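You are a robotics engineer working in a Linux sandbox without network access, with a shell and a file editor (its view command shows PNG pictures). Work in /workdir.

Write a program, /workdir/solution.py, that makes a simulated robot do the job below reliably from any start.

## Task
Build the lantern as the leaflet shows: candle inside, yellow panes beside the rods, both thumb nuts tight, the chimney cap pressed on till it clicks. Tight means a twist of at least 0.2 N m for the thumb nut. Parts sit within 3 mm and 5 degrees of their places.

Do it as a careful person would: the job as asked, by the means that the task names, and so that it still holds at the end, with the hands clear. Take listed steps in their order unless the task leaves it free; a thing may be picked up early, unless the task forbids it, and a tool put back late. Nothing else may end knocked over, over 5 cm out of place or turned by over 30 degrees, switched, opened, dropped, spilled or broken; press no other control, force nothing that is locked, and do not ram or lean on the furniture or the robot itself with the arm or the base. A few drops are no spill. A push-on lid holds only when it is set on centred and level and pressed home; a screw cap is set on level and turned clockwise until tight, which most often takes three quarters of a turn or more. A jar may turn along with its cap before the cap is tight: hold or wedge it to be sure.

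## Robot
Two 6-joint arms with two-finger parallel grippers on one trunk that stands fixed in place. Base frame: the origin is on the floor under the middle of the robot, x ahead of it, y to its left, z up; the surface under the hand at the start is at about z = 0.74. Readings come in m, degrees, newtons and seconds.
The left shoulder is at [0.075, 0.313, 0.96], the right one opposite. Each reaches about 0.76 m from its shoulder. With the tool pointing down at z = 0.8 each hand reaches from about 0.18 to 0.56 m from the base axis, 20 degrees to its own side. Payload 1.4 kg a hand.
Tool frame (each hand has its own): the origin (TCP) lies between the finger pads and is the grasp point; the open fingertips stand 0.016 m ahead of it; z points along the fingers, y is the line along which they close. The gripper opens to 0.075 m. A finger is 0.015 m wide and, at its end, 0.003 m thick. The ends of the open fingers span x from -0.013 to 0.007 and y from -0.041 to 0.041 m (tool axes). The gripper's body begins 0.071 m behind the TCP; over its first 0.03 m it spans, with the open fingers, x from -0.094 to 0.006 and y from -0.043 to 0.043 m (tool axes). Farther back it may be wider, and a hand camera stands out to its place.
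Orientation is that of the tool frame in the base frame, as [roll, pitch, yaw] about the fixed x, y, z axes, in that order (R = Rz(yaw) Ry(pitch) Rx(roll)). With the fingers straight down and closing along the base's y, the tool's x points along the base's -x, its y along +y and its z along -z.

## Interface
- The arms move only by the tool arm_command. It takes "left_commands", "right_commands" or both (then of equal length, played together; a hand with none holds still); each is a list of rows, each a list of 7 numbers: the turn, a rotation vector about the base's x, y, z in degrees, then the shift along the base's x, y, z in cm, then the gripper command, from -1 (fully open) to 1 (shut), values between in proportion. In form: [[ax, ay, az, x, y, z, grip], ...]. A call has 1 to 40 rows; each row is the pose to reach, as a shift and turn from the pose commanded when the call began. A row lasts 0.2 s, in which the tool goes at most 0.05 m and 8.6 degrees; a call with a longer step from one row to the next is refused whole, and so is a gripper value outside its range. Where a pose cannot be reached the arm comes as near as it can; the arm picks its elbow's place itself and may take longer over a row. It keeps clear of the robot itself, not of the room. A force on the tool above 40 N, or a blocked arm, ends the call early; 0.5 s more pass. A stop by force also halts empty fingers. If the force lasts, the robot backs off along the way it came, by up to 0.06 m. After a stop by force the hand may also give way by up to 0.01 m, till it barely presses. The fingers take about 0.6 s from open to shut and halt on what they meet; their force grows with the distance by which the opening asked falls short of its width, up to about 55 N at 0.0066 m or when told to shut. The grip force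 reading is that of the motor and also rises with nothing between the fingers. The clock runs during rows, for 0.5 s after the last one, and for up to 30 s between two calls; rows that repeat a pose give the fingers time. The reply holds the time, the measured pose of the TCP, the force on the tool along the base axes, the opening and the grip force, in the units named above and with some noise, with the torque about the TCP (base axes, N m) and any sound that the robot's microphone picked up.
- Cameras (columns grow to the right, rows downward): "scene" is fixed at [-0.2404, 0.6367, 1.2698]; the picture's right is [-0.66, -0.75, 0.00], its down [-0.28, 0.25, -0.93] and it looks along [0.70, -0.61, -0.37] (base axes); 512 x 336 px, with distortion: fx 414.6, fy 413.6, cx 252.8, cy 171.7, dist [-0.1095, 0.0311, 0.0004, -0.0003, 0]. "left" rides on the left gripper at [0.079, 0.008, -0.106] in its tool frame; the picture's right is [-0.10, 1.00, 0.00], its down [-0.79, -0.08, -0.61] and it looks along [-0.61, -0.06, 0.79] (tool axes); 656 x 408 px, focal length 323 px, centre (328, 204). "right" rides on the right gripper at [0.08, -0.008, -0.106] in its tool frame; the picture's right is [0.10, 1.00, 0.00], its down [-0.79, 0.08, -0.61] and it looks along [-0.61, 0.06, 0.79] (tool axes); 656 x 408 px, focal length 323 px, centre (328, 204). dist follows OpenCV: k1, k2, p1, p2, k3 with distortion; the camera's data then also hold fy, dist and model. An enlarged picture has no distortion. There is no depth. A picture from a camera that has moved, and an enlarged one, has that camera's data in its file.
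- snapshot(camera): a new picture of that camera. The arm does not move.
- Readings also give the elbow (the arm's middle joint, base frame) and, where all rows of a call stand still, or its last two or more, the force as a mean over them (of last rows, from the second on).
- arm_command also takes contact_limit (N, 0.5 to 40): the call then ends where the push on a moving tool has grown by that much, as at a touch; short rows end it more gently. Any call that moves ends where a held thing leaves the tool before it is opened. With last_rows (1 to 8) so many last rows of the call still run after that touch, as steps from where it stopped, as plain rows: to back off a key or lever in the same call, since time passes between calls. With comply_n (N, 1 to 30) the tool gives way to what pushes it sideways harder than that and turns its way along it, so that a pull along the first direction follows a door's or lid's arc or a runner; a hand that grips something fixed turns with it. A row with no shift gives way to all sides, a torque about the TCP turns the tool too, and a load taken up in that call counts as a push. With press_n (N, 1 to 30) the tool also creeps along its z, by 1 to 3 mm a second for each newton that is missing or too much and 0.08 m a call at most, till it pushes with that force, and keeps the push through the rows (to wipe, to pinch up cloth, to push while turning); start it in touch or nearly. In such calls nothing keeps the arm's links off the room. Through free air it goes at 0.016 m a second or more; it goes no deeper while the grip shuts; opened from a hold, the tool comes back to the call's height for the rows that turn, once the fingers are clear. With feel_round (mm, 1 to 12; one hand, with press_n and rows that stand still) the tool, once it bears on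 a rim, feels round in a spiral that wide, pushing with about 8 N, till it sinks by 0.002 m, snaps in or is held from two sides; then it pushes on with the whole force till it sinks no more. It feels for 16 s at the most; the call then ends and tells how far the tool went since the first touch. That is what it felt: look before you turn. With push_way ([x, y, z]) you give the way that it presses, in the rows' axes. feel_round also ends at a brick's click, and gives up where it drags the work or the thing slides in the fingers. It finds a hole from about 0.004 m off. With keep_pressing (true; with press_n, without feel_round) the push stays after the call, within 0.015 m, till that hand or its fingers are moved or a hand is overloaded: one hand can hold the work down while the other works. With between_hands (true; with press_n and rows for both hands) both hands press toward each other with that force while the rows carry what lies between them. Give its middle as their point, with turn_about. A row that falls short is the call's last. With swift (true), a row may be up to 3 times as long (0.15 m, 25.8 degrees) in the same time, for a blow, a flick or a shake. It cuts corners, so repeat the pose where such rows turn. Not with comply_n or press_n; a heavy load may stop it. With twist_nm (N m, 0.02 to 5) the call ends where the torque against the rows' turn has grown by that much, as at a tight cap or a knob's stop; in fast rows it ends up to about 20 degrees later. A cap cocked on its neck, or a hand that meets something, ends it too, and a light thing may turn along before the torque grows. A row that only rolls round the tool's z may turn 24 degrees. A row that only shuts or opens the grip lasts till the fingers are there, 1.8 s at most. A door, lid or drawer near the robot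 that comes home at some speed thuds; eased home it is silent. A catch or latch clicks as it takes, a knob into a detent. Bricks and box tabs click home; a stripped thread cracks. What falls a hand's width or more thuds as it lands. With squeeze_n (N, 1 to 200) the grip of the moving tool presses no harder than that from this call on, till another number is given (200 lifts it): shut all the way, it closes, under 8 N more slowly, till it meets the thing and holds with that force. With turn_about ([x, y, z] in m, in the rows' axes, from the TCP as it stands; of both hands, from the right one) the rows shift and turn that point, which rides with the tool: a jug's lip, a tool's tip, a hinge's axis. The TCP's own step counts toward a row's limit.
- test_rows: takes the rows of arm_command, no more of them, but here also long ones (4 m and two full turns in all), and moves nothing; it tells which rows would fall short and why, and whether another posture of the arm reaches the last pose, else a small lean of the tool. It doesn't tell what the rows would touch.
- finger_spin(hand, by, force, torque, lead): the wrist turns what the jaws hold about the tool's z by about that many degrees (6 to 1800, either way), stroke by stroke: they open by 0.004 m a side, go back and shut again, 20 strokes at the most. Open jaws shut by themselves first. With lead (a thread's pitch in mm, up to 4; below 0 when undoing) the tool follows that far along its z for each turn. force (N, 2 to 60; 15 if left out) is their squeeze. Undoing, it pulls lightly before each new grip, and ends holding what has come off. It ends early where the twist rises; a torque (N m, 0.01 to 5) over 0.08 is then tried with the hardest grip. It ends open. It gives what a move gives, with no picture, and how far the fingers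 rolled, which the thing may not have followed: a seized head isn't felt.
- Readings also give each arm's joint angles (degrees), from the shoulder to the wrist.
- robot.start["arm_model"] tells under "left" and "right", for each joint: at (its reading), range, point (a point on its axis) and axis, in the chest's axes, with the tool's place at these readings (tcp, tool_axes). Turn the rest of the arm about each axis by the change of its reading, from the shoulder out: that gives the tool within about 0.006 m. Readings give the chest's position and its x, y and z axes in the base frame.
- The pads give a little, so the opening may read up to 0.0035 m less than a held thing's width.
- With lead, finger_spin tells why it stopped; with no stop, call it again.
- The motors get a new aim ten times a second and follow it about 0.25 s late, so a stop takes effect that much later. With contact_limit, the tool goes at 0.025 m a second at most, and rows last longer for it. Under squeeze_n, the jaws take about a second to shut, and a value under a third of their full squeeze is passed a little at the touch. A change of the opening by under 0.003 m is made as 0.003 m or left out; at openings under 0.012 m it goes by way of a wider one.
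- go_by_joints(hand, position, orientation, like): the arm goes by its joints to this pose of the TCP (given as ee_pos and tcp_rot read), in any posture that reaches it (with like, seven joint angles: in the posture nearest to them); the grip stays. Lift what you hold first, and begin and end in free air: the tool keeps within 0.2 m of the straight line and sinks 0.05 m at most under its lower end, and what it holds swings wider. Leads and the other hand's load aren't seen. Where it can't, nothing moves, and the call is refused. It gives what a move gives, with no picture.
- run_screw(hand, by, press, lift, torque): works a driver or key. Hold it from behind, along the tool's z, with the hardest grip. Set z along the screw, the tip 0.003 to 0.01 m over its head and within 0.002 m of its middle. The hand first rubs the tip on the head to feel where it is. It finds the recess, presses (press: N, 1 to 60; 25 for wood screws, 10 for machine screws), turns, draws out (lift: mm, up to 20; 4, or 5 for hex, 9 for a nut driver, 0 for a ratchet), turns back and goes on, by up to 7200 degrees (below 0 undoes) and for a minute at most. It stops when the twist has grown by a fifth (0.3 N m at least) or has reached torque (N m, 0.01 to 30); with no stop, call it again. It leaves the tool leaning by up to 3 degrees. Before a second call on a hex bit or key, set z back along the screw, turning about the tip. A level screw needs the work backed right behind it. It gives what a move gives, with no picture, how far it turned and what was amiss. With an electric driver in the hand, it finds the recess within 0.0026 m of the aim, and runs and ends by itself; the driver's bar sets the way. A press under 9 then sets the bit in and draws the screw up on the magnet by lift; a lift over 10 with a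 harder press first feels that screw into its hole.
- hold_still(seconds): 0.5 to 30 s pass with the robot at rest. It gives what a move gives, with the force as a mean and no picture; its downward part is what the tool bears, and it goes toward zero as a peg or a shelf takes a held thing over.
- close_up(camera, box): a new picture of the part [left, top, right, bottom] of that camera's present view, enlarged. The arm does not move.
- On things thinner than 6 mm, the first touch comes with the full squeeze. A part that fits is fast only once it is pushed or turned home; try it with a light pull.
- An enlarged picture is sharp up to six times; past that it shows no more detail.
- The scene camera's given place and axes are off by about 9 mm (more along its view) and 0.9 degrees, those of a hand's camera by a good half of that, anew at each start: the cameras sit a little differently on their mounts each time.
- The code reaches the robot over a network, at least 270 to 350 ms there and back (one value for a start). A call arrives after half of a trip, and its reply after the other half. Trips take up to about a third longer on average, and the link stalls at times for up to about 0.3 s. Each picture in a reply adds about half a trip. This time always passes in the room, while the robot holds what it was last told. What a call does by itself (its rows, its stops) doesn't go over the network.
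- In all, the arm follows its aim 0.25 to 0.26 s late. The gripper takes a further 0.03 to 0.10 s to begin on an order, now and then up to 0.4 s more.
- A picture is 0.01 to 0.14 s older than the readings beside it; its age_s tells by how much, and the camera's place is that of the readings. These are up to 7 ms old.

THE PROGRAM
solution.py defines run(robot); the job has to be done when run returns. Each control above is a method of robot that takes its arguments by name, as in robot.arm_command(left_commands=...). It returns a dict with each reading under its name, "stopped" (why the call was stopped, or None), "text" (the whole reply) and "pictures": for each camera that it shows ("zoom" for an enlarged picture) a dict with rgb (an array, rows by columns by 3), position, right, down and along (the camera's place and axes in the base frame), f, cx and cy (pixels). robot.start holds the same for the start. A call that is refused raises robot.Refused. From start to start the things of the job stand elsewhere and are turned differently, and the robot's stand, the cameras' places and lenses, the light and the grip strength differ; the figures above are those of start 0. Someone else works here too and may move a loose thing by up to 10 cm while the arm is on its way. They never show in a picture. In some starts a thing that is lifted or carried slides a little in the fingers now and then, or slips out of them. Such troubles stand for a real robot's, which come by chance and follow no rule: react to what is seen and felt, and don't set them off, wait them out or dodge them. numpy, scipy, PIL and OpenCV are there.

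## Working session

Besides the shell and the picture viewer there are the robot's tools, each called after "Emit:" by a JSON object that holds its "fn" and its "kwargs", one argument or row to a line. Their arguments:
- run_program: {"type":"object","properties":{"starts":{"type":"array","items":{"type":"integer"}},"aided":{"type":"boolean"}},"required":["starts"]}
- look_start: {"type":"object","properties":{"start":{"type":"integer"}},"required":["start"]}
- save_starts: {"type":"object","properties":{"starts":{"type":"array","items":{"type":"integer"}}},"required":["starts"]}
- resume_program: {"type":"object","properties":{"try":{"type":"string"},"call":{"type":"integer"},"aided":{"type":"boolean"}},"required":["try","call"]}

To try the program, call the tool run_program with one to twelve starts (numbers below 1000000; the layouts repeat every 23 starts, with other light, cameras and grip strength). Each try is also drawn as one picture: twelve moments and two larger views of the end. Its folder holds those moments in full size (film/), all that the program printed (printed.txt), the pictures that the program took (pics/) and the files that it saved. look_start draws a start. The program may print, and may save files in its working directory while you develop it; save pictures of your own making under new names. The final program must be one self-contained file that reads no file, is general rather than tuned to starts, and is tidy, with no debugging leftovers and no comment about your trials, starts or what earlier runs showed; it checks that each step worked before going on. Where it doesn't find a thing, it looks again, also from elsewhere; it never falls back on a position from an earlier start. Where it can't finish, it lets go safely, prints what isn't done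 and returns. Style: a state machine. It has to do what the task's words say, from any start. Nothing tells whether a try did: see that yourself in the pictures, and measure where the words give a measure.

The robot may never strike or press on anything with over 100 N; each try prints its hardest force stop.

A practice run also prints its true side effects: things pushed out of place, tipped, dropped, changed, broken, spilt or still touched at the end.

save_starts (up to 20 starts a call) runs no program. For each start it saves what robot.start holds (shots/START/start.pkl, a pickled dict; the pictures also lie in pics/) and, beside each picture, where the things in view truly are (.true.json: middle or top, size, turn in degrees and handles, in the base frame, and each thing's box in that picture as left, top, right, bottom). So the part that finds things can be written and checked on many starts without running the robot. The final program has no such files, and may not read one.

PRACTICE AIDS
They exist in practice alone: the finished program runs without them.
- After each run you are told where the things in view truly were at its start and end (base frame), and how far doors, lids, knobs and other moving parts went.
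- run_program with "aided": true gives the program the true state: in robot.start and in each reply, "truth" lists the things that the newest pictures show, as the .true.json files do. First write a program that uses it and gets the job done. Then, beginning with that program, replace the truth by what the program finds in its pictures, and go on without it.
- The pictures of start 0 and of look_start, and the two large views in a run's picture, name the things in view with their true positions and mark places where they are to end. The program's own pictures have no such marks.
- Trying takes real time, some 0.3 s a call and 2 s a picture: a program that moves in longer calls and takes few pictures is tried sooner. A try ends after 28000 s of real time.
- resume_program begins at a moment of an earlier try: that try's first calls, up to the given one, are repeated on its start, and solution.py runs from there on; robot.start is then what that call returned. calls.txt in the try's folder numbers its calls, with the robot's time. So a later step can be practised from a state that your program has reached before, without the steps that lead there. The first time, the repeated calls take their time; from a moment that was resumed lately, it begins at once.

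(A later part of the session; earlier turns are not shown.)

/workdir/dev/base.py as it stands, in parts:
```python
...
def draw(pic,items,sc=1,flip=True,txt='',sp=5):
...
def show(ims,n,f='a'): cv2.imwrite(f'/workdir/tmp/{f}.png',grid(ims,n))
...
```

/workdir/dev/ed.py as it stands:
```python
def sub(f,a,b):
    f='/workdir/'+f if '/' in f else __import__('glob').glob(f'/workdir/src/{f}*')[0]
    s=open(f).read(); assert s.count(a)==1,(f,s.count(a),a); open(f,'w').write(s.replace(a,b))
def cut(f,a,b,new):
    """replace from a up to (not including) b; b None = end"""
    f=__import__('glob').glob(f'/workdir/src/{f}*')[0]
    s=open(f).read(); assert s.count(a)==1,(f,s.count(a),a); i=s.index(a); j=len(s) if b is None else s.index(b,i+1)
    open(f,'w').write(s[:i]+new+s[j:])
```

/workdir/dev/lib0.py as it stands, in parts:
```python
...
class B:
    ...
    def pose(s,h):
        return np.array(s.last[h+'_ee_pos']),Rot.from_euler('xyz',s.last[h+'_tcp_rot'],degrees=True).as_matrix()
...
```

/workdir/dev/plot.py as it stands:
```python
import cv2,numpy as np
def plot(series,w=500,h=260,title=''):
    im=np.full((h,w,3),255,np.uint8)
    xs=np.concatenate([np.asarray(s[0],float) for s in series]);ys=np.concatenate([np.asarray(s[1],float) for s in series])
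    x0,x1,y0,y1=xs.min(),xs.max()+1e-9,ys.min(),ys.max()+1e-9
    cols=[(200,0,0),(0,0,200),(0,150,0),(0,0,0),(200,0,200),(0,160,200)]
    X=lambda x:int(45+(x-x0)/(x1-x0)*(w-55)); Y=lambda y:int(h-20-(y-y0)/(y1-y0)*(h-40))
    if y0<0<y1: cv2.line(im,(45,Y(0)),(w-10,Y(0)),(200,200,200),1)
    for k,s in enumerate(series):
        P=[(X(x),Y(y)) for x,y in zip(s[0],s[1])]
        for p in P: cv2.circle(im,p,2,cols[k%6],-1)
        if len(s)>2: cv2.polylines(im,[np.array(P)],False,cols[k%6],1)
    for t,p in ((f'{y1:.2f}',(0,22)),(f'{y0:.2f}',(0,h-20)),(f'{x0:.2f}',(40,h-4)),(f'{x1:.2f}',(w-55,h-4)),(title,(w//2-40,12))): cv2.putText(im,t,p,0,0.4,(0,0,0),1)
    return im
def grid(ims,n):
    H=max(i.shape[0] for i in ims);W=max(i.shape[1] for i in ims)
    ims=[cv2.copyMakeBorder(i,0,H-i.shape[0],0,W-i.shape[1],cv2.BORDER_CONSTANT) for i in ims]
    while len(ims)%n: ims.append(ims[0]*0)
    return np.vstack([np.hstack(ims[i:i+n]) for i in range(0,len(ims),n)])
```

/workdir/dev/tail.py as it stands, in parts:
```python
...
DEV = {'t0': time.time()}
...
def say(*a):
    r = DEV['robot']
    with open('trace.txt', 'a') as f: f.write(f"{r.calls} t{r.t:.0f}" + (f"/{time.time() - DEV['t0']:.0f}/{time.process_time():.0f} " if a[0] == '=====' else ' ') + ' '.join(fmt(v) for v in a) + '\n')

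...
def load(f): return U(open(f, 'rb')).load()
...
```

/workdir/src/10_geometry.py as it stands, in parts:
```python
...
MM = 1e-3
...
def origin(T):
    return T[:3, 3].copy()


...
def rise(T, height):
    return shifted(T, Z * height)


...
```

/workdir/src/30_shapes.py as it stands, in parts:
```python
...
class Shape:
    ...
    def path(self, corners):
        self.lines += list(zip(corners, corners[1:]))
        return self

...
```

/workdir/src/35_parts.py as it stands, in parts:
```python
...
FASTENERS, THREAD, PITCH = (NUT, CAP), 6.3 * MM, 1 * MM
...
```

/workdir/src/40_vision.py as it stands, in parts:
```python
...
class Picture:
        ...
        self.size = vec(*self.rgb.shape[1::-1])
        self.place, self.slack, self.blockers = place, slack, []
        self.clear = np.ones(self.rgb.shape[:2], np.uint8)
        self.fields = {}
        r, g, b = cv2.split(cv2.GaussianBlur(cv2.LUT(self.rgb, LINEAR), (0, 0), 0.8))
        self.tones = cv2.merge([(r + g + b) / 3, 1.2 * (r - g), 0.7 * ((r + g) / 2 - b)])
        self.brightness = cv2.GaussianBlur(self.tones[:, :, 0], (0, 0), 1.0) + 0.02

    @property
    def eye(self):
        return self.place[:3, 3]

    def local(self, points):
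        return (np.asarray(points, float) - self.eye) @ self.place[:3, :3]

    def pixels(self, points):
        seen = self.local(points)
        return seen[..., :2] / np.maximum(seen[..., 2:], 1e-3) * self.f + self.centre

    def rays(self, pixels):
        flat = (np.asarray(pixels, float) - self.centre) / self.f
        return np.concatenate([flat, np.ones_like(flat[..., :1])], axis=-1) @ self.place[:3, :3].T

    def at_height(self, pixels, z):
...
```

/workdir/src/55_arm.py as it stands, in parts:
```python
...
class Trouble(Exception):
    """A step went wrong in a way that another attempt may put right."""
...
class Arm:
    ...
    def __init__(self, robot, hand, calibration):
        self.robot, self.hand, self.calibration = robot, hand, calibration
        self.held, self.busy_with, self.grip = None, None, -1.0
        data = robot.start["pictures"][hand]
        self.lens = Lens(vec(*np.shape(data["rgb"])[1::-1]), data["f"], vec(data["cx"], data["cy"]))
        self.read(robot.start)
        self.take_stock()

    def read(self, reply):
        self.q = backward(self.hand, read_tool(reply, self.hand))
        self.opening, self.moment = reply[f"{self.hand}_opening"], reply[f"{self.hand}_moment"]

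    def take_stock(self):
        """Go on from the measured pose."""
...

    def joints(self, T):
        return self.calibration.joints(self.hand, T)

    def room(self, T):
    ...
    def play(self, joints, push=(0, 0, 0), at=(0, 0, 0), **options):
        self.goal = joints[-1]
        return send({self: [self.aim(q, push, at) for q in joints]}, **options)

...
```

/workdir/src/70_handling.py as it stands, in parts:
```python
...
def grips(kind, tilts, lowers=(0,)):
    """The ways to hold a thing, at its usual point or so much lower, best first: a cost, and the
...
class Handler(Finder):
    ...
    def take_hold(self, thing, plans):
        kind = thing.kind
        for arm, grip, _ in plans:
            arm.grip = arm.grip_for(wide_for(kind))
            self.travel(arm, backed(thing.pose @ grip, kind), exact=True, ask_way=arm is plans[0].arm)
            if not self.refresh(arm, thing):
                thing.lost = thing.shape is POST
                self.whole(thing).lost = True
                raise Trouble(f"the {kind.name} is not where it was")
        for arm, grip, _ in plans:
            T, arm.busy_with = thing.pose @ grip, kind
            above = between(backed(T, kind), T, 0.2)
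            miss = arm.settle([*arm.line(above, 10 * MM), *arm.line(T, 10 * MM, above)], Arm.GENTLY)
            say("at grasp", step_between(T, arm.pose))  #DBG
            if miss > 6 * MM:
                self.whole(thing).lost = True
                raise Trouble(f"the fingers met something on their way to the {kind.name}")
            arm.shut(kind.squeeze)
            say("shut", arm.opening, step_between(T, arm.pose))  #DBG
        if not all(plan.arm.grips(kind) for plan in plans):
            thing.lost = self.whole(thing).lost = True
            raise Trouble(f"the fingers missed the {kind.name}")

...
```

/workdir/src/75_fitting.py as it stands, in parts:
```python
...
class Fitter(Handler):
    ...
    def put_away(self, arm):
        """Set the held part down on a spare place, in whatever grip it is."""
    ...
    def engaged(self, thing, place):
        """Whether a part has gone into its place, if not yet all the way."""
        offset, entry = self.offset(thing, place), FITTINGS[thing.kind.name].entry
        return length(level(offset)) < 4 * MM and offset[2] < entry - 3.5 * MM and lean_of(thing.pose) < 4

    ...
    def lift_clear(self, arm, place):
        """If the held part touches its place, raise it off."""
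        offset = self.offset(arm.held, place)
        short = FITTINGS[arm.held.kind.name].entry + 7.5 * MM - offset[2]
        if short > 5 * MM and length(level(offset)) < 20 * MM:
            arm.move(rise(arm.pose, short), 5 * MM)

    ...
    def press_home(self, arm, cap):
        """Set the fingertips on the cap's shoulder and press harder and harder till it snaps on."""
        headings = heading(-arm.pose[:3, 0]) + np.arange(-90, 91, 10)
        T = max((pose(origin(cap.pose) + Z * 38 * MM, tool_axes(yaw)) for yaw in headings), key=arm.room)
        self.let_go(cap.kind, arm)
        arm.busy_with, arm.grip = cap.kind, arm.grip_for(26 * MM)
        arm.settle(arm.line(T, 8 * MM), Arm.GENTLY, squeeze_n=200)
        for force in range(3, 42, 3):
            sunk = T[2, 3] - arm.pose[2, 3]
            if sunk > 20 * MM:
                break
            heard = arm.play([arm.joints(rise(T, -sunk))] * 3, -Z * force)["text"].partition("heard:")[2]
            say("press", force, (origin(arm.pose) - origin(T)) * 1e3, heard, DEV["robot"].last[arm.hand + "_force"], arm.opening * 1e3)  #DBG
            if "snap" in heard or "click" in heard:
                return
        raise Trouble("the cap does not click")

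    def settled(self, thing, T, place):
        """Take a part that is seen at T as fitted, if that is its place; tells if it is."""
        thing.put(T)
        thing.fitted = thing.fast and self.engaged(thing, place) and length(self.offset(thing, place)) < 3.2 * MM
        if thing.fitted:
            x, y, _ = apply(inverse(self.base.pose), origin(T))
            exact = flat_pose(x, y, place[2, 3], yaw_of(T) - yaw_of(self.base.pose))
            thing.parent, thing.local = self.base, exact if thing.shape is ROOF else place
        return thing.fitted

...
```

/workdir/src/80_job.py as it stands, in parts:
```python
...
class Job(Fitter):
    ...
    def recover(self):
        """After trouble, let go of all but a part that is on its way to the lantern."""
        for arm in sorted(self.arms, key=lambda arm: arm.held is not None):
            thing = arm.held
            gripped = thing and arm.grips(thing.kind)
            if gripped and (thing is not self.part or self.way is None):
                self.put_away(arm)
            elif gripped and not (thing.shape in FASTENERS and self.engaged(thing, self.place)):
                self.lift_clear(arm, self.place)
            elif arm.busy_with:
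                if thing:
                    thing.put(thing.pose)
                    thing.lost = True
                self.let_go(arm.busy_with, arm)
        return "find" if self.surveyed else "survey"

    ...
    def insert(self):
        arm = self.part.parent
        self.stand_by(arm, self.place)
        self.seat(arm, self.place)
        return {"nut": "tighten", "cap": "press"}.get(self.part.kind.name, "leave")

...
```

```bash
cd /workdir; cat dev/tail.py dev/main.py dev/tumble.py dev/base.py dev/ed.py; sed -n 466,490p runs/050_start265/trace.txt | cut -c1-220; grep -a -h " press " runs/0{46,47,50}_start*/trace.txt | grep -a snap | cut -c1-160
```

```text
# ---------------------------------------------------------------- development only
import pickle, os, json, time, sys, io
np.set_printoptions(precision=4, suppress=True, linewidth=200)
CONFIG = json.load(open('/workdir/dev/config.json'))
DEV = {'t0': time.time()}

class Wrap:
    def __init__(s, r):
        s.r, s.start, s.calls, s.Refused, s.truth, s.last = r, r.start, 0, r.Refused, r.start.get('truth'), r.start
        s.t = r.start.get('t', 0)
    def __getattr__(s, name):
        if name.startswith('__'): raise AttributeError(name)
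        def call(**kw):
            s.calls += 1
            rep = getattr(s.r, name)(**kw)
            if 't' in rep: s.t = rep['t']; s.last = rep
            if rep.get('truth'): s.truth = rep['truth']
            with open('replies.txt', 'a') as f:
                f.write(f"#{s.calls} {name} " + str({k: (len(v) if k.endswith('commands') else v) for k, v in kw.items()}) + ' ' + ' | '.join(
                    l for l in rep['text'].split('\n') if not any(w in l for w in ('elbow', 'chest', 'allow a turn'))) [:900] + '\n')
            return rep
        return call

class Quiet(tuple):
    def __str__(s): return ""

def fmt(v):
    if isinstance(v, np.ndarray) and v.shape == (4, 4): return f"[{(origin(v)*1e3).round(1)} yaw {yaw_of(v):.1f} lean {lean_of(v):.1f}]"
    if isinstance(v, np.ndarray) and v.shape == (6,): return str((v * [1e3, 1e3, 1e3, 1, 1, 1]).round(2))
    if isinstance(v, float): return f"{v:.4g}"
    return str(v)

def say(*a):
    r = DEV['robot']
    with open('trace.txt', 'a') as f: f.write(f"{r.calls} t{r.t:.0f}" + (f"/{time.time() - DEV['t0']:.0f}/{time.process_time():.0f} " if a[0] == '=====' else ' ') + ' '.join(fmt(v) for v in a) + '\n')

class P(pickle.Pickler):
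    def persistent_id(s, o):
        if isinstance(o, Wrap): return 'robot'
        if isinstance(o, Kind): return 'kind:' + o.name
        if isinstance(o, (Shape, type)) or (callable(o) and getattr(o, '__module__', None) == __name__ and not hasattr(o, '__self__')):
            for k, v in globals().items():
                if v is o: return 'g:' + k
        return None
class U(pickle.Unpickler):
    def persistent_load(s, k):
        return DEV.get('robot') if k == 'robot' else KINDS[k[5:]] if k.startswith('kind:') else globals()[k[2:]]
def dump(o, f):
    with open(f, 'wb') as h: P(h).dump(o)
def load(f): return U(open(f, 'rb')).load()
Picture.__getstate__ = lambda s: dict(data=dict(rgb=cv2.imencode('.png', s.rgb)[1], f=s.f, cx=s.centre[0] + .5, cy=s.centre[1] + .5), place=s.place, slack=s.slack,
                                      blockers=s.blockers, clear=cv2.imencode('.png', s.clear)[1], tag=getattr(s, 'tag', None))
def _set(s, d):
    d['data']['rgb'] = cv2.imdecode(d['data']['rgb'], 1); s.__init__(d['data'], d['place'], d['slack'])
    s.blockers, s.clear, s.tag = d['blockers'], cv2.imdecode(d['clear'], 0), d['tag']
Picture.__setstate__ = _set
Shape.__getstate__ = lambda s: {k: getattr(s, k) for k in ('lines', 'circles', 'cones', 'solids', 'smooth')}
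Shape.smooth = False

def note(label, pictures, shape, fit, *more):
    if 'robot' not in DEV: return
    n = DEV['robot'].calls
    say(label, *((f"share {fit.share:.2f} n {fit.count}", fit.pose) if fit else ('none',)), *more)
    os.makedirs('dbg', exist_ok=True)
    dump((label, pictures, shape, fit, more, DEV['robot'].truth), f"dbg/{n:03d}_{label.replace(' ', '_')}.pkl")

def checkpoint(job, name):
    os.makedirs('ck', exist_ok=True)
    dump(job, f"ck/{DEV['robot'].calls}.pkl"); say('=====', name)

def truth(name): return [t for t in DEV['robot'].truth or [] if name in t['name']]
def against_truth(w, thing, T):
    """the fitted pose's centre relative to the base, less the true one (base axes, mm)"""
    b = truth('lantern base'); nm = {'post': 'grooved post', 'red pane': 'red glass', 'yellow pane': 'yellow glass', 'candle': 'candle', 'roof': 'lantern roof', 'nut': 'thumb nut', 'cap': 'chimney cap'}[thing.kind.name]
    ts = truth(nm)
    if not b or not ts: return ''
    rel = apply(T, thing.shape.middle) - w.base.centre
    t = min(ts, key=lambda t: length(np.subtract(t['centre'], b[0]['centre']) - rel))
    return f"vs truth {((rel - np.subtract(t['centre'], b[0]['centre'])) * 1e3).round(1)} tilt {t.get('tilt')}"

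def checkpoint(job, state):
    os.makedirs('ck', exist_ok=True); job.state = state
    dump(job, f"ck/{DEV['robot'].calls}.pkl"); say('=====', state, job.part.kind.name if job.part and state in ('fetch', 'regrip') else '')
    if 'lookouts' in CONFIG and state == 'choose':
        say('things', *(f"{t.kind.name} {fmt(t.pose)}" for t in job.things if t.parent is None))
        for k, (arm, picture) in enumerate(job.lookouts(job.right)): dump((picture, DEV['robot'].truth), f'dbg/lookout{k}.pkl')
        return True
    return CONFIG.get('until') in (state, f'{state}:{job.part and job.part.kind.name}') or job.setbacks > int(CONFIG.get('setbacks', 99)) or os.path.exists('/workdir/STOP')

def run(robot):
    robot = DEV['robot'] = Wrap(robot)
    for k in CONFIG.get('skip', '').split(','): FITTINGS.pop(k.replace('_', ' '), None)
    try:
        if 'ck' in CONFIG:
            job = load('/workdir/runs/' + CONFIG['ck'] + '.pkl'); robot.calls = int(CONFIG['ck'].split('/')[-1])
            if 'do' in CONFIG: exec(open(f"/workdir/dev/{CONFIG['do']}.py").read(), globals(), globals().update(job=job, robot=robot) or globals())
            state = CONFIG.get('state', job.state)
        else:
            job, state = Job(robot), 'survey'
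        job.work(state)
        if 'after' in CONFIG: exec(open(f"/workdir/dev/{CONFIG['after']}.py").read(), globals().update(job=job, robot=robot) or globals())
        say('END')
    except Exception:
        import traceback; say(traceback.format_exc())
    print(' ' * 2500)

if 'drop' in CONFIG:
    DROPS = [int(v) for v in CONFIG['drop'].split(',')]
    _stand_by = Job.stand_by
    def stand_by(self, arm, place):
        n = sum(t.fitted for t in self.things)
        if n not in DROPS: return _stand_by(self, arm, place)
        DROPS.remove(n); r = DEV['robot']; thing = arm.held
        rng = np.random.default_rng(int(abs(r.start['left_ee_pos'][0]) * 1e4) + n + int(CONFIG.get('seed', 0)))
        T = self.holding(arm, place, FITTINGS[thing.kind.name].entry + 14 * MM)
        self.travel(self.other(arm), self.watching(arm, place, T))
        path = self.route(arm, T)
        if path is None: self.park(self.other(arm)); path = self.route(arm, T)
        k = int(rng.integers(0, 6)); real = r.r
        class Opener:
            def arm_command(s, **kw):
                rows = kw[arm.hand + '_commands'][:k + 2]
                for row in rows[k:]: row[6] = arm.grip_for((thing.kind.width + 16) * MM)
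                return real.arm_command(**{arm.hand + '_commands': rows})
        r.r = Opener()
        with suppress(Trouble): arm.play(path)
        r.r = real; arm.take_stock(); arm.grip = arm.grip_for((thing.kind.width + 16) * MM)
        r.hold_still(seconds=1)
        for cam in ('scene', 'right', 'left'):
            r.snapshot(camera=cam)
            say('dropped', k, cam, arm.pose, [(t['centre'], t.get('yaw'), t.get('tilt')) for t in truth(thing.kind.name.split()[-1]) if t.get('tilt', 0) > 2 or t['centre'][2] > 0.817 and 'stand' not in t['name']])
        if 'pretend' in CONFIG:
            arm.held = arm.busy_with = None; arm.move(rise(arm.pose, 0.03))
            spot = origin(thing.pose); spot[2] = 0.77; spot[:2] = (spot[:2] + (self.rack.pose @ thing.slot)[:2, 3]) / 2
            self.things.remove(thing)
            dump((self.two_views(arm, spot, 0.12, []), r.truth, thing.kind), f'dbg/drop{n}.pkl')
            say('landed', k, [(t['name'][:3], t['centre'], t.get('yaw'), t.get('tilt'), t.get('foot_top_z')) for t in truth('glass') if t.get('tilt', 0) > 3 or abs(t['centre'][2] - 0.802) > 0.002], self.rack.pose)
            self.things.append(thing); thing.parent, thing.local, thing.fitted = self.base, place, True
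            self.part = None
            if not DROPS: self.setbacks = 1000
        raise Trouble('dropped on purpose')
    Job.stand_by = stand_by
TN = {'nut': 'thumb nut', 'cap': 'chimney cap', 'candle': 'candle'}
rng = np.random.default_rng(int(abs(robot.start['left_ee_pos'][0]) * 1e4) + int(CONFIG.get('seed', 0)))
def tell(name, label):
    robot.snapshot(camera='scene'); a = [(t['centre'], t.get('tilt')) for t in truth(TN[name])]
    robot.snapshot(camera='right'); a += [(t['centre'], t.get('tilt')) for t in truth(TN[name]) if (t['centre'], t.get('tilt')) not in a]
    say('TRUTH', label, name, a)
def worst(name): return max(job.loose(name), key=lambda t: (lean_of(t.pose) > 10, -t.centre[0]))
def restore(name):
    job.setbacks = 0
    for k in range(9):
        try:
            job.part = job.way = None
            job.find(); t = worst(name); say('BELIEF', name, t.pose); tell(name, 'now')
            if lean_of(t.pose) < 10 and job.plan(t, [job.base.pose @ places_of(name)[0]], job.arms, FITTINGS[name].tilts, 0.03) and k + 1:
                job.travel(job.right, job.vantage(job.right, [t], apply(t.pose, t.shape.corners), 0.2, 60))
                if job.refresh(job.right, t): say('RESTORED', name, k); return True
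                t.lost = True; continue
            job.part = t; job.set_aside(t)
        except (Trouble, robot.Refused) as e:
            say('TROUBLE', e); job.setbacks += 1; job.way = None
            with suppress(Trouble): job.recover()
    say('NOT RESTORED', name); return False
def targets(t, leans, spots, height=0):
    for lean in leans:
        for (x, y) in spots:
            for way in rng.permutation(np.arange(0, 360, 30)):
                R = turn(Z * way) @ turn(Y * lean); low = (t.shape.corners @ R.T)[:, 2].min()
                T = pose((x, y, job.floor(vec(x, y, 0)) - low + height), R)
                if min(gap_between(t.shape, T, o.shape, o.pose, 0.04) for o in job.obstacles(t) if o.shape is not BOARD) > 0.03: yield T
def spots(n): return [(rng.uniform(0.33, 0.42), rng.uniform(-0.38, -0.2)) for _ in range(n)]
def put(name, leans, height=0):
    t = worst(name)
    p = job.plan(t, targets(t, leans, spots(3), height), [job.right])
    if not p: say('no plan for the set-up'); return
    job.pick_up(t, p); job.put_down(p.arm, p.end); t.lost = True; say('PUT', name, p.end)
for trial in CONFIG['trials'].split(','):
    name, mode = trial.split(':'); say('=====', 'TRIAL', trial)
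    try:
        if mode == 'flip':
            t = worst(name); t.put(t.pose @ pose(2 * t.shape.middle, turn(Y * 180))); job.refresh = lambda *a: True
            try: job.turn_over(t)
            finally: del job.refresh
            t.lost = True; tell(name, 'flipped')
        elif mode == 'side': put(name, (85, 80))
        else: put(name, (rng.uniform(0, 70), 30), float(mode) * MM)
    except (Trouble, robot.Refused) as e:
        say('TROUBLE in set-up', e); job.way = None; job.recover()
    if not restore(name) or os.path.exists('/workdir/STOP'): break
import glob,pickle,json,sys,os,time
for _f in sorted(glob.glob('/workdir/src/*.py')): exec(compile(open(_f).read(),_f,'exec'))
sys.path.insert(0,'/workdir/dev')
from plot import plot,grid
np.set_printoptions(precision=4,suppress=True,linewidth=200)
def campose(p): return pose(p['position'],Rotation.from_matrix(np.c_[p['right'],p['down'],p['along']]).as_matrix())
def loadpic(run,k):
    f=glob.glob(f'/workdir/runs/{run}/pics/{k:03d}_*.png')[0]
    d=json.load(open(f[:-4]+'.json')); d['rgb']=cv2.imread(f)[:,:,::-1].copy(); return d
def pic(run,k,slack=.002):
    d=loadpic(run,k); return Picture(d,campose(d),slack)
def draw(pic,items,sc=1,flip=True,txt='',sp=5):
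    im=cv2.resize(pic.rgb[:,:,::-1],None,fx=sc,fy=sc,interpolation=cv2.INTER_CUBIC if sc>=1 else cv2.INTER_AREA)
    cols=[(0,0,255),(255,0,255),(255,128,0),(255,255,255),(0,255,255)]
    for i,it in enumerate(items):
        shape,T=it[:2]; P,W=facing_edges(pic,shape,T,sp/min(sc,1))
        U=pic.pixels(apply(T,P))
        for u in U[pic.shows(U)]: 
            v=(u+0.5)*sc-0.5
            cv2.circle(im,(int(round(v[0]*16)),int(round(v[1]*16))),10,cols[i%5],-1,cv2.LINE_AA,4)
    if flip: im=im[::-1,::-1].copy()
    cv2.putText(im,txt,(3,14),0,0.5,(0,255,255),1)
    return im
def show(ims,n,f='a'): cv2.imwrite(f'/workdir/tmp/{f}.png',grid(ims,n))
def bundle(make,params,views,fixed=(),reaches=(10,6,4,3,2),prior=None,psd=1.0):
    """views: list of [[(picture,key,offset)],T,blockers]; make(key,**params) (mm); fits parameters and poses"""
    names=[k for k in params if k not in fixed]; p0=dict(params)
    for reach in reaches:
        cache={}
        def shp(key,k=None,e=0):
            if (key,k,e) not in cache: cache[key,k,e]=make(key,**({**params,k:params[k]+e} if k else params))
            return cache[key,k,e]
        data=[]
        for vi,(pics,T,others) in enumerate(views):
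            for pic,key in pics:
                sh=shp(key); eye=apply(inverse(T),pic.eye); sp=6*length(sh.middle-eye)/pic.f
                P,W=sh.samples(eye,sp); px,n=edge_pixels(pic,T,P,W)
                keep=pic.shows(px)&~sh.hides(eye,2*P-eye if sh.smooth else P,-0.12e-3)&(np.abs((W*unit(P-eye)).sum(1))<.985)
                for o in others:
                    bk=inverse(o.pose); keep&=~o.shape.hides(apply(bk,pic.eye),apply(bk@T,P),o.margin)
                if not keep.any(): continue
                px,n=px[keep],n[keep]; off,_=pic.edges_near(px,n,reach)
                off=np.take_along_axis(off,np.abs(off).argmin(1)[:,None],1)[:,0]
                m=EdgeMatch.__new__(EdgeMatch); m.picture,m.points,m.normals=pic,P[keep],n
                Jp=m.rates(T); Js=[]
                for k in names:
                    for e in (1e-4,-1e-4):
                        P2,_=shp(key,k,e).samples(eye,sp)
                        if len(P2)==len(P): break
                    Js.append(((pic.pixels(apply(T,P2[keep]))-px)*n).sum(1)/e if len(P2)==len(P) else 0*off)
                ok=np.abs(off)<1e3; data.append((vi,np.c_[Jp,np.array(Js).T][ok],off[ok]))
        nv=6*len(views); x=np.zeros(nv+len(names))
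        for it in range(8):
            H=np.diag(np.r_[np.tile(1/np.square(prior[1]) if prior else [1e4]*3+[0.1]*3,len(views)),[1/psd**2]*len(names)]); b=np.zeros(len(x))
            if prior: b[:nv]=np.diag(H)[:nv]*np.concatenate([step_between(v[1],t) for v,t in zip(views,prior[0])])
            R=[]
            for vi,J,r in data:
                ix=np.r_[6*vi:6*vi+6,nv:len(x)]; e=r-J@x[ix]; R.append(e)
                w=1/(1+(e/max(0.6,reach*0.25))**2)**2; H[np.ix_(ix,ix)]+=J.T@(J*w[:,None]); b[ix]+=J.T@(w*r)
            x=np.linalg.solve(H,b)
        for vi,v in enumerate(views): v[1]=nudged(v[1],x[6*vi:6*vi+6])
        for k,d in zip(names,x[nv:]): params[k]+=d
    sd=np.sqrt(np.diag(np.linalg.inv(H)))[nv:]
    print('median resid %.2f'%np.median(np.abs(np.concatenate(R))),' '.join(f'{k}={params[k]:.2f}({s:.2f})' for k,s in zip(names,sd)))
    return params
exec(compile(open('/workdir/dev/tail.py').read().replace("json.load(open('/workdir/dev/config.json'))","{}"),'tail','exec'))
def rundir(r):
    g=sorted(glob.glob(f'/workdir/runs/{r}*')); return g[-1]
def sub(f,a,b):
    f='/workdir/'+f if '/' in f else __import__('glob').glob(f'/workdir/src/{f}*')[0]
    s=open(f).read(); assert s.count(a)==1,(f,s.count(a),a); open(f,'w').write(s.replace(a,b))
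def cut(f,a,b,new):
    """replace from a up to (not including) b; b None = end"""
    f=__import__('glob').glob(f'/workdir/src/{f}*')[0]
    s=open(f).read(); assert s.count(a)==1,(f,s.count(a),a); i=s.index(a); j=len(s) if b is None else s.index(b,i+1)
    open(f,'w').write(s[:i]+new+s[j:])
660 t1487 press 15 [-0.5205 -0.0625 -4.5748]  [-0.7, -1.6, 12.5] 26.7
661 t1489 TROUBLE press stopped in row 3 (right hand): the force on the tool passed its limit at 40 N (the readings are from after the stop); the commanded pose is now the measured one
661 t1489/2019/93 ===== recover 
664 t1493/2023/93 ===== find 
664 t1493/2023/93 ===== review 
667 t1507 anchor share 0.94 n 946 [[284.4 -17.2 739.7] yaw -81.7 lean 0.1] [-0.5  -0.32 -0.25  0.03  0.11 -0.02] 
669 t1515 anchor share 0.92 n 934 [[284.4 -17.7 739.7] yaw -81.6 lean 0.2] [-0.06 -0.08 -0.31  0.03 -0.18  0.14] 
670 t1515 anchor share 0.93 n 407 [[284.6 -17.4 740.1] yaw -81.7 lean 0.1] [ 0.01  0.02  0.1   0.08 -0.05 -0.01] 
671 t1515 anchor share 0.93 n 410 [[284.4 -17.2 740.2] yaw -81.6 lean 0.0] [-0.15 -0.11  0.2   0.02  0.01  0.05] 
671 t1515 observe roof share 0.95 n 1061 [[285.5 -16.4 870.2] yaw 98.4 lean 0.2] [ 0.03  0.09 -0.07  0.21 -0.01 -0.02]  
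671 t1515/2045/99 ===== find 
676 t1527 seen_at cap share 0.97 n 281 [[285.9 -16.4 924.3] yaw -81.7 lean 0.2] [-0.74  1.54  0.32  0.16 -0.03 -0.  ] 0.8511
676 t1527/2054/99 ===== choose 
676 t1527/2054/100 ===== fetch cap
679 t1538 refresh cap share 0.94 n 129 [[286.7 -16.  924.4] yaw -81.7 lean 0.2] [-0.31  0.89  0.05  0.03 -0.13  0.02]
680 t1542 at grasp [-0.59 -1.27 -0.1   0.17  0.    0.33]
682 t1545 shut 0.033 [ 1.15 -0.37  1.04  0.01  0.28  0.02]
683 t1546/2071/100 ===== insert 
685 t1553 anchor share 0.95 n 440 [[284.2 -16.9 739.8] yaw -81.6 lean 0.1] [-0.53 -0.22 -0.24 -0.08 -0.03  0.1 ] 
686 t1553 anchor share 0.91 n 479 [[285.5 -17.1 740.2] yaw -81.6 lean 0.1] [ 0.1   0.99  0.18 -0.11 -0.08  0.04] 
686 t1553 observe cap share 0.98 n 67 [[285.7 -15.9 924.7] yaw -81.6 lean 0.7] [ 0.26 -0.86  0.62 -0.16  0.46 -0.  ]  
686 t1553/2091/102 ===== press 
693 t1578 press 3 [ 2.2046  2.4705 -2.7997]  [-4.9, 2.3, -0.6] 26.1
694 t1579 press 6 [ 1.7262  1.8919 -3.4104]  [0.8, -0.1, 6.4] 26.1
695 t1581 press 9 [ 2.3229  2.3019 -4.1866]  [1.4, -0.6, 8.8] 26.1
845 t1963 press 30 [ -3.4599  -0.128  -14.6076]  snap [-0.7, 0.8, 29.4] 28.2
686 t1552 press 24 [ 0.1065 -2.5878 -8.0318]  snap [-1.1, -1.0, 21.2] 27.4
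617 t1420 press 24 [  0.7046   3.8178 -10.1832]  snap
594 t1374 press 9 [ 0.6812 -1.8079 -1.942 ]  snap [-2.1, -2.6, 6.9] 16.3
603 t1378 press 6 [ 0.1119 -0.0842 -4.3317]  snap [0.0, 0.2, 4.0] 26
633 t1432 press 27 [ -3.492    0.0379 -10.1869]  snap [0.6, -1.3, 24.4] 27.6
620 t1426 press 24 [-2.3539 -0.3188 -8.788 ]  snap [0.0, -1.2, 22.4] 27.7
588 t1342 press 27 [ -3.277    0.2943 -14.5272]  snap [0.3, 1.1, 25.6] 27.9
733 t1583 press 21 [-2.6652 -0.1865 -6.3133]  snap [0.9, 0.4, 20.3] 27.4
598 t1375 press 27 [  0.2977  -1.9804 -11.6596]  snap [0.2, 0.3, 24.8] 27.8
615 t1423 press 15 [-1.9824  1.0417 -6.6419]  snap [1.1, 0.9, 15.0] 26.8
589 t1360 press 21 [ 0.3138 -1.8717 -8.5574]  snap [-2.4, -0.6, 18.7] 27.2
602 t1350 press 9 [ 1.8647 -3.0528 -1.5922]  snap [2.0, 3.1, 5.0] 20
```

```bash
cd /workdir; grep -a -l "slipped\|left the tool\|leaves the tool\|not seen in the fingers" runs/*/trace.txt | wc -l; grep -a -H TROUBLE runs/0[3-5]*/trace.txt | grep -a -i "slip\|left the\|no longer\|lost\|fingers" | cut -c1-230 | tail -50
```

```text
20
runs/034_start159/trace.txt:365 t883 TROUBLE fetch stopped in row 5 (right hand): the held thing left the tool; the commanded pose is now the measured one
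runs/035_start146/trace.txt:105 t265 TROUBLE fetch the fingers missed the nut
runs/036_start146/trace.txt:92 t232 TROUBLE fetch the fingers met something on their way to the nut
runs/036_start146/trace.txt:104 t259 TROUBLE fetch the fingers met something on their way to the nut
runs/036_start146/trace.txt:116 t287 TROUBLE fetch the fingers met something on their way to the nut
runs/036_start146/trace.txt:128 t314 TROUBLE fetch the fingers met something on their way to the nut
runs/037_start182/trace.txt:311 t769 TROUBLE insert stopped in row 5 (right hand): the held thing left the tool; the commanded pose is now the measured one
runs/039_start195/trace.txt:128 t313 TROUBLE fetch stopped in row 6 (left hand): the held thing left the tool; the commanded pose is now the measured one
runs/039_start198/trace.txt:194 t482 TROUBLE insert stopped in row 5 (left hand): the held thing left the tool; the commanded pose is now the measured one
runs/039_start200/trace.txt:593 t1559 TROUBLE insert the cap is not seen in the fingers
runs/041_start202/trace.txt:273 t627 TROUBLE fetch the fingers missed the yellow pane
runs/043_start198/trace.txt:256 t581 TROUBLE regrip stopped in row 5 (right hand): the held thing left the tool; the commanded pose is now the measured one
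runs/043_start198/trace.txt:308 t726 TROUBLE regrip stopped in row 9 (right hand): the held thing left the tool; the commanded pose is now the measured one
runs/043_start198/trace.txt:350 t837 TROUBLE fetch stopped in row 6 (right hand): the held thing left the tool; the commanded pose is now the measured one
runs/046_start214/trace.txt:89 t207 TROUBLE regrip the fingers met something on their way to the candle
runs/046_start214/trace.txt:151 t364 TROUBLE regrip the fingers met something on their way to the candle
runs/046_start214/trace.txt:193 t466 TROUBLE regrip the fingers met something on their way to the candle
runs/046_start214/trace.txt:235 t568 TROUBLE regrip the fingers met something on their way to the candle
runs/046_start229/trace.txt:465 t1058 TROUBLE fetch stopped in row 6 (right hand): the held thing left the tool; the commanded pose is now the measured one
runs/047_start242/trace.txt:475 t1062 TROUBLE regrip stopped in row 6 (right hand): the held thing left the tool; the commanded pose is now the measured one
runs/047_start251/trace.txt:198 t418 TROUBLE insert stopped in row 5 (left hand): the held thing left the tool; the commanded pose is now the measured one
runs/047_start251/trace.txt:250 t525 TROUBLE fetch stopped in row 6 (left hand): the held thing left the tool; the commanded pose is now the measured one
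runs/049_start2/trace.txt:96 t213 TROUBLE stopped in row 5 (right hand): the held thing left the tool; the commanded pose is now the measured one
runs/049_start2/trace.txt:240 t618 TROUBLE in set-up stopped in row 8 (right hand): the held thing left the tool; the commanded pose is now the measured one
runs/050_start260/trace.txt:344 t791 TROUBLE fetch stopped in row 5 (right hand): the held thing left the tool; the commanded pose is now the measured one
runs/050_start274/trace.txt:248 t525 TROUBLE insert stopped in row 5 (left hand): the held thing left the tool; the commanded pose is now the measured one
```

View /workdir/runs/050_start274/film.png

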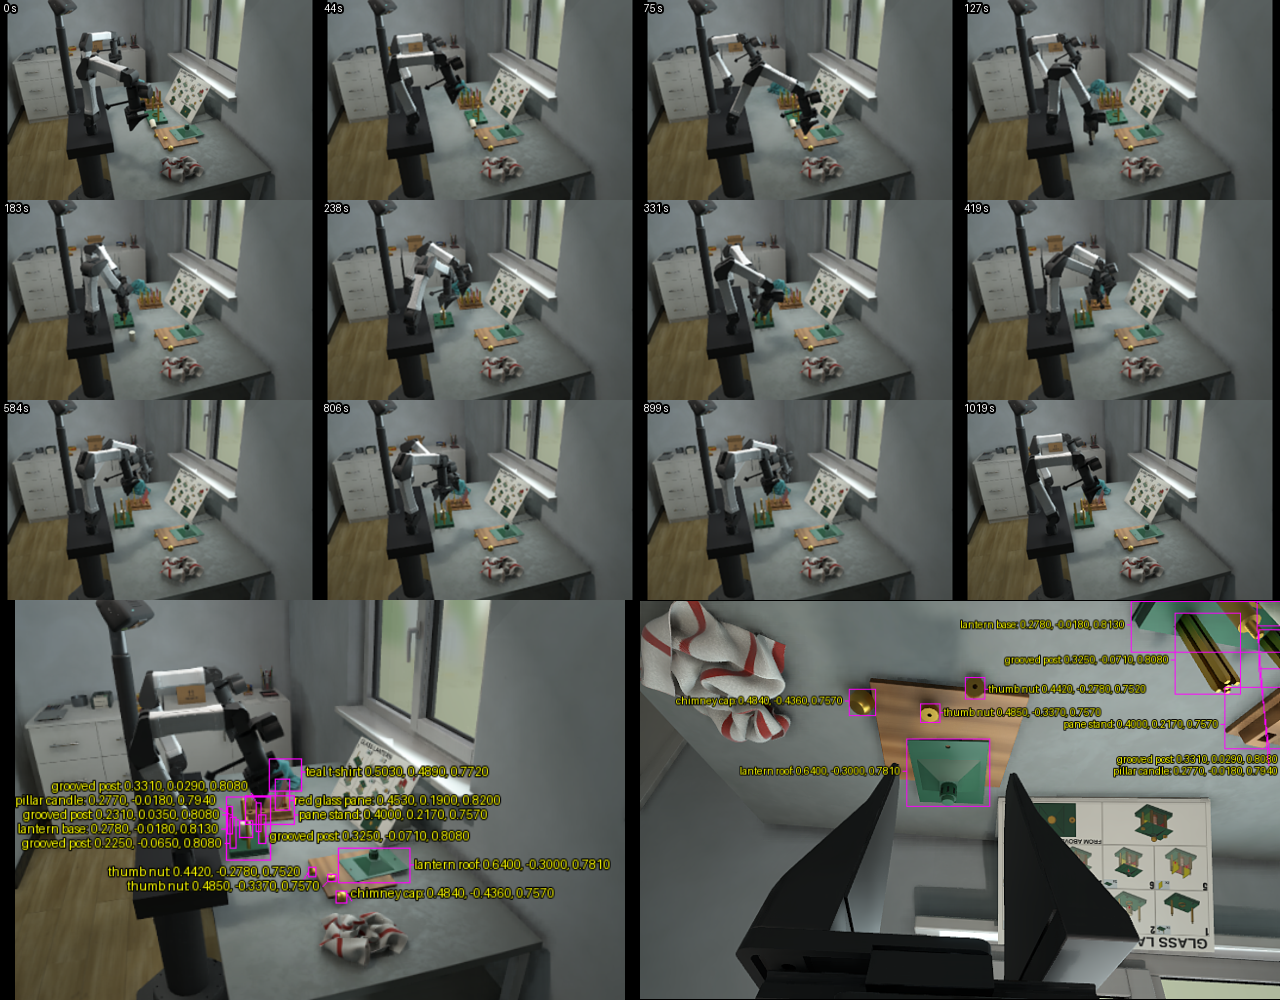

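```bash
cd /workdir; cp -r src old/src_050
python3 - <<'E'
import sys; sys.path.insert(0,'/workdir/dev')
from ed import *
sub('55','''        self.held, self.busy_with, self.grip = None, None, -1.0
''','''        self.held, self.busy_with, self.grip, self.heard = None, None, -1.0, ""
''')
sub('55','''        self.opening, self.moment = reply[f"{self.hand}_opening"], reply[f"{self.hand}_moment"]
''','''        self.opening, self.moment = reply[f"{self.hand}_opening"], reply[f"{self.hand}_moment"]
        self.heard += reply["text"].partition("heard:")[2]
''')
sub('55','''    def joints(self, T):
        return self.calibration.joints(self.hand, T)
''','''    @property
    def clicked(self):
        """Whether a catch has been heard to take since the hand last took hold of something."""
        return "snap" in self.heard or "click" in self.heard

    def joints(self, T):
        return self.calibration.joints(self.hand, T)
''')
sub('70','''            T, arm.busy_with = thing.pose @ grip, kind
''','''            T, arm.busy_with, arm.heard = thing.pose @ grip, kind, ""
''')
cut('75','''        for force in range(3, 42, 3):''','''    def settled(''','''        with suppress(Trouble):
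            for force in range(3, 42, 3):
                sunk = T[2, 3] - arm.pose[2, 3]
                if arm.clicked or sunk > 20 * MM:
                    break
                arm.play([arm.joints(rise(T, -sunk))] * 3, -Z * force)
                say("press", force, (origin(arm.pose) - origin(T)) * 1e3, arm.heard, DEV["robot"].last[arm.hand + "_force"], arm.opening * 1e3)  #DBG
        if not arm.clicked:
            raise Trouble("the cap does not click")

''')
cut('80','''        for arm in sorted(self.arms, key=lambda arm: arm.held is not None):''','''            elif arm.busy_with:''','''        for arm in sorted(self.arms, key=lambda arm: arm.held is not None):
            thing = arm.held
            gripped, in_turn = thing and arm.grips(thing.kind), thing and thing is self.part
            sitting = in_turn and self.engaged(thing, self.place)
            if gripped and in_turn and self.way and not (sitting and thing.shape in FASTENERS):
                self.lift_clear(arm, self.place)
            elif gripped and not sitting:
                self.put_away(arm)
''')
E
python3 - <<'E'
import pickle
d=pickle.load(open('/workdir/shots/0/start.pkl','rb')); print([k for k in d]); print(d['text'][-300:])
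E
cat > dev/pd1.py <<'E'
from base import *
ims=[]
for f in sorted(glob.glob('/workdir/runs/041_start*/dbg/drop*.pkl')):
    pics,tr,kind=load(f)
    print(f[14:],kind.name,[(t['name'][:3],t['centre'],t.get('yaw'),t.get('tilt')) for t in tr if 'glass' in t['name'] and (t.get('tilt',0)>2)],[ (t['centre'],t.get('yaw')) for t in tr if 'stand' in t['name']])
    for p in pics: ims.append(draw(p,[],0.6,txt=f[18:26]+f[-9:-4]))
show(ims,4)
E
cd dev; python3 pd1.py
```

```text
['stopped', 'text', 't', 'left_ee_pos', 'left_tcp_rot', 'left_force', 'left_moment', 'left_opening', 'left_gripper_force', 'left_joint angles', 'left_elbow', 'right_ee_pos', 'right_tcp_rot', 'right_force', 'right_moment', 'right_opening', 'right_gripper_force', 'right_joint angles', 'right_elbow', 'chest position', 'chest axes', 'pictures', 'arm_model']
.2, -0.5, -0.2]
right_moment: [0.0, 0.0, 0.0]
right_opening: 0.075
right_gripper_force: 0.1
right_joint angles: [32.5, 18.2, 0.0, 86.6, 74.7, 90.1, 32.3]
right_elbow: [0.147, -0.2449, 1.2109]
chest position: [0.0001, 0.0, 0.9598]
chest axes: [[1.0, 0.0004, 0.0], [-0.0004, 1.0, 0.0], [0.0, 0.0, 1.0]]
041_start202/dbg/drop5.pkl red pane [('red', [0.502, 0.286, 0.802], -82.0, 3), ('red', [0.438, 0.215, 0.818], -87.0, 31), ('yel', [0.41, 0.273, 0.802], -82.0, 4)] [([0.441, 0.237, 0.757], -82.0)]
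041_start202/dbg/drop6.pkl red pane [('red', [0.522, 0.212, 0.775], -84.0, 90), ('red', [0.438, 0.215, 0.818], -88.0, 31), ('yel', [0.41, 0.273, 0.802], -82.0, 4)] [([0.441, 0.237, 0.757], -82.0)]
041_start202/dbg/drop7.pkl yellow pane [('red', [0.522, 0.212, 0.775], -84.0, 90), ('red', [0.439, 0.215, 0.818], -87.0, 31), ('yel', [0.41, 0.273, 0.802], -82.0, 4), ('yel', [0.338, 0.17, 0.764], -81.0, 116)] [([0.441, 0.237, 0.757], -82.0)]
041_start203/dbg/drop5.pkl red pane [('red', [0.462, 0.272, 0.802], -81.0, 4)] [([0.448, 0.233, 0.757], -81.0)]
041_start203/dbg/drop6.pkl red pane [('red', [0.428, 0.167, 0.775], -91.0, 90), ('red', [0.462, 0.272, 0.802], -81.0, 4), ('yel', [0.37, 0.262, 0.802], -81.0, 4)] [([0.448, 0.233, 0.757], -81.0)]
041_start203/dbg/drop7.pkl yellow pane [('red', [0.428, 0.167, 0.775], -91.0, 90), ('red', [0.462, 0.272, 0.802], -81.0, 4), ('yel', [0.33, 0.313, 0.759], -10.0, 90)] [([0.448, 0.233, 0.757], -81.0)]
041_start203/dbg/drop8.pkl yellow pane [('red', [0.428, 0.167, 0.775], -91.0, 90), ('red', [0.462, 0.272, 0.802], -81.0, 4), ('yel', [0.329, 0.313, 0.759], -10.0, 90)] [([0.448, 0.233, 0.757], -81.0)]
041_start204/dbg/drop5.pkl red pane [('red', [0.489, 0.378, 0.802], -80.0, 4), ('red', [0.452, 0.314, 0.798], -80.0, 62), ('yel', [0.393, 0.362, 0.802], -80.0, 4), ('yel', [0.353, 0.355, 0.802], -80.0, 3)] [([0.425, 0.327, 0.757], -80.0)]
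041_start204/dbg/drop6.pkl red pane [('red', [0.477, 0.38, 0.774], -90.0, 91), ('red', [0.458, 0.307, 0.774], -87.0, 90), ('yel', [0.393, 0.362, 0.802], -80.0, 4), ('yel', [0.352, 0.355, 0.802], -80.0, 3)] [([0.425, 0.327, 0.757], -80.0)]
041_start204/dbg/drop7.pkl yellow pane [('red', [0.477, 0.38, 0.774], -90.0, 91), ('red', [0.457, 0.307, 0.774], -87.0, 90), ('yel', [0.392, 0.362, 0.802], -80.0, 4), ('yel', [0.347, 0.352, 0.802], -80.0, 4)] [([0.424, 0.327, 0.757], -80.0)]
041_start206/dbg/drop5.pkl red pane [('red', [0.516, 0.347, 0.802], -91.0, 4), ('red', [0.473, 0.27, 0.775], -123.0, 88), ('yel', [0.373, 0.348, 0.802], -91.0, 3)] [([0.443, 0.308, 0.757], -91.0)]
041_start206/dbg/drop6.pkl red pane [('red', [0.513, 0.33, 0.818], -90.0, 30), ('red', [0.473, 0.269, 0.775], -123.0, 88), ('yel', [0.373, 0.348, 0.802], -91.0, 3)] [([0.443, 0.308, 0.757], -91.0)]
041_start206/dbg/drop7.pkl yellow pane [('red', [0.513, 0.33, 0.818], -90.0, 30), ('red', [0.473, 0.269, 0.775], -123.0, 88), ('yel', [0.314, 0.35, 0.747], -91.0, 97)] [([0.444, 0.308, 0.757], -91.0)]
041_start206/dbg/drop8.pkl yellow pane [('red', [0.513, 0.33, 0.818], -89.0, 30), ('red', [0.473, 0.269, 0.775], -123.0, 88), ('yel', [0.346, 0.123, 0.754], -2.0, 76), ('yel', [0.314, 0.35, 0.747], -91.0, 97)] [([0.444, 0.308, 0.757], -91.0)]
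```

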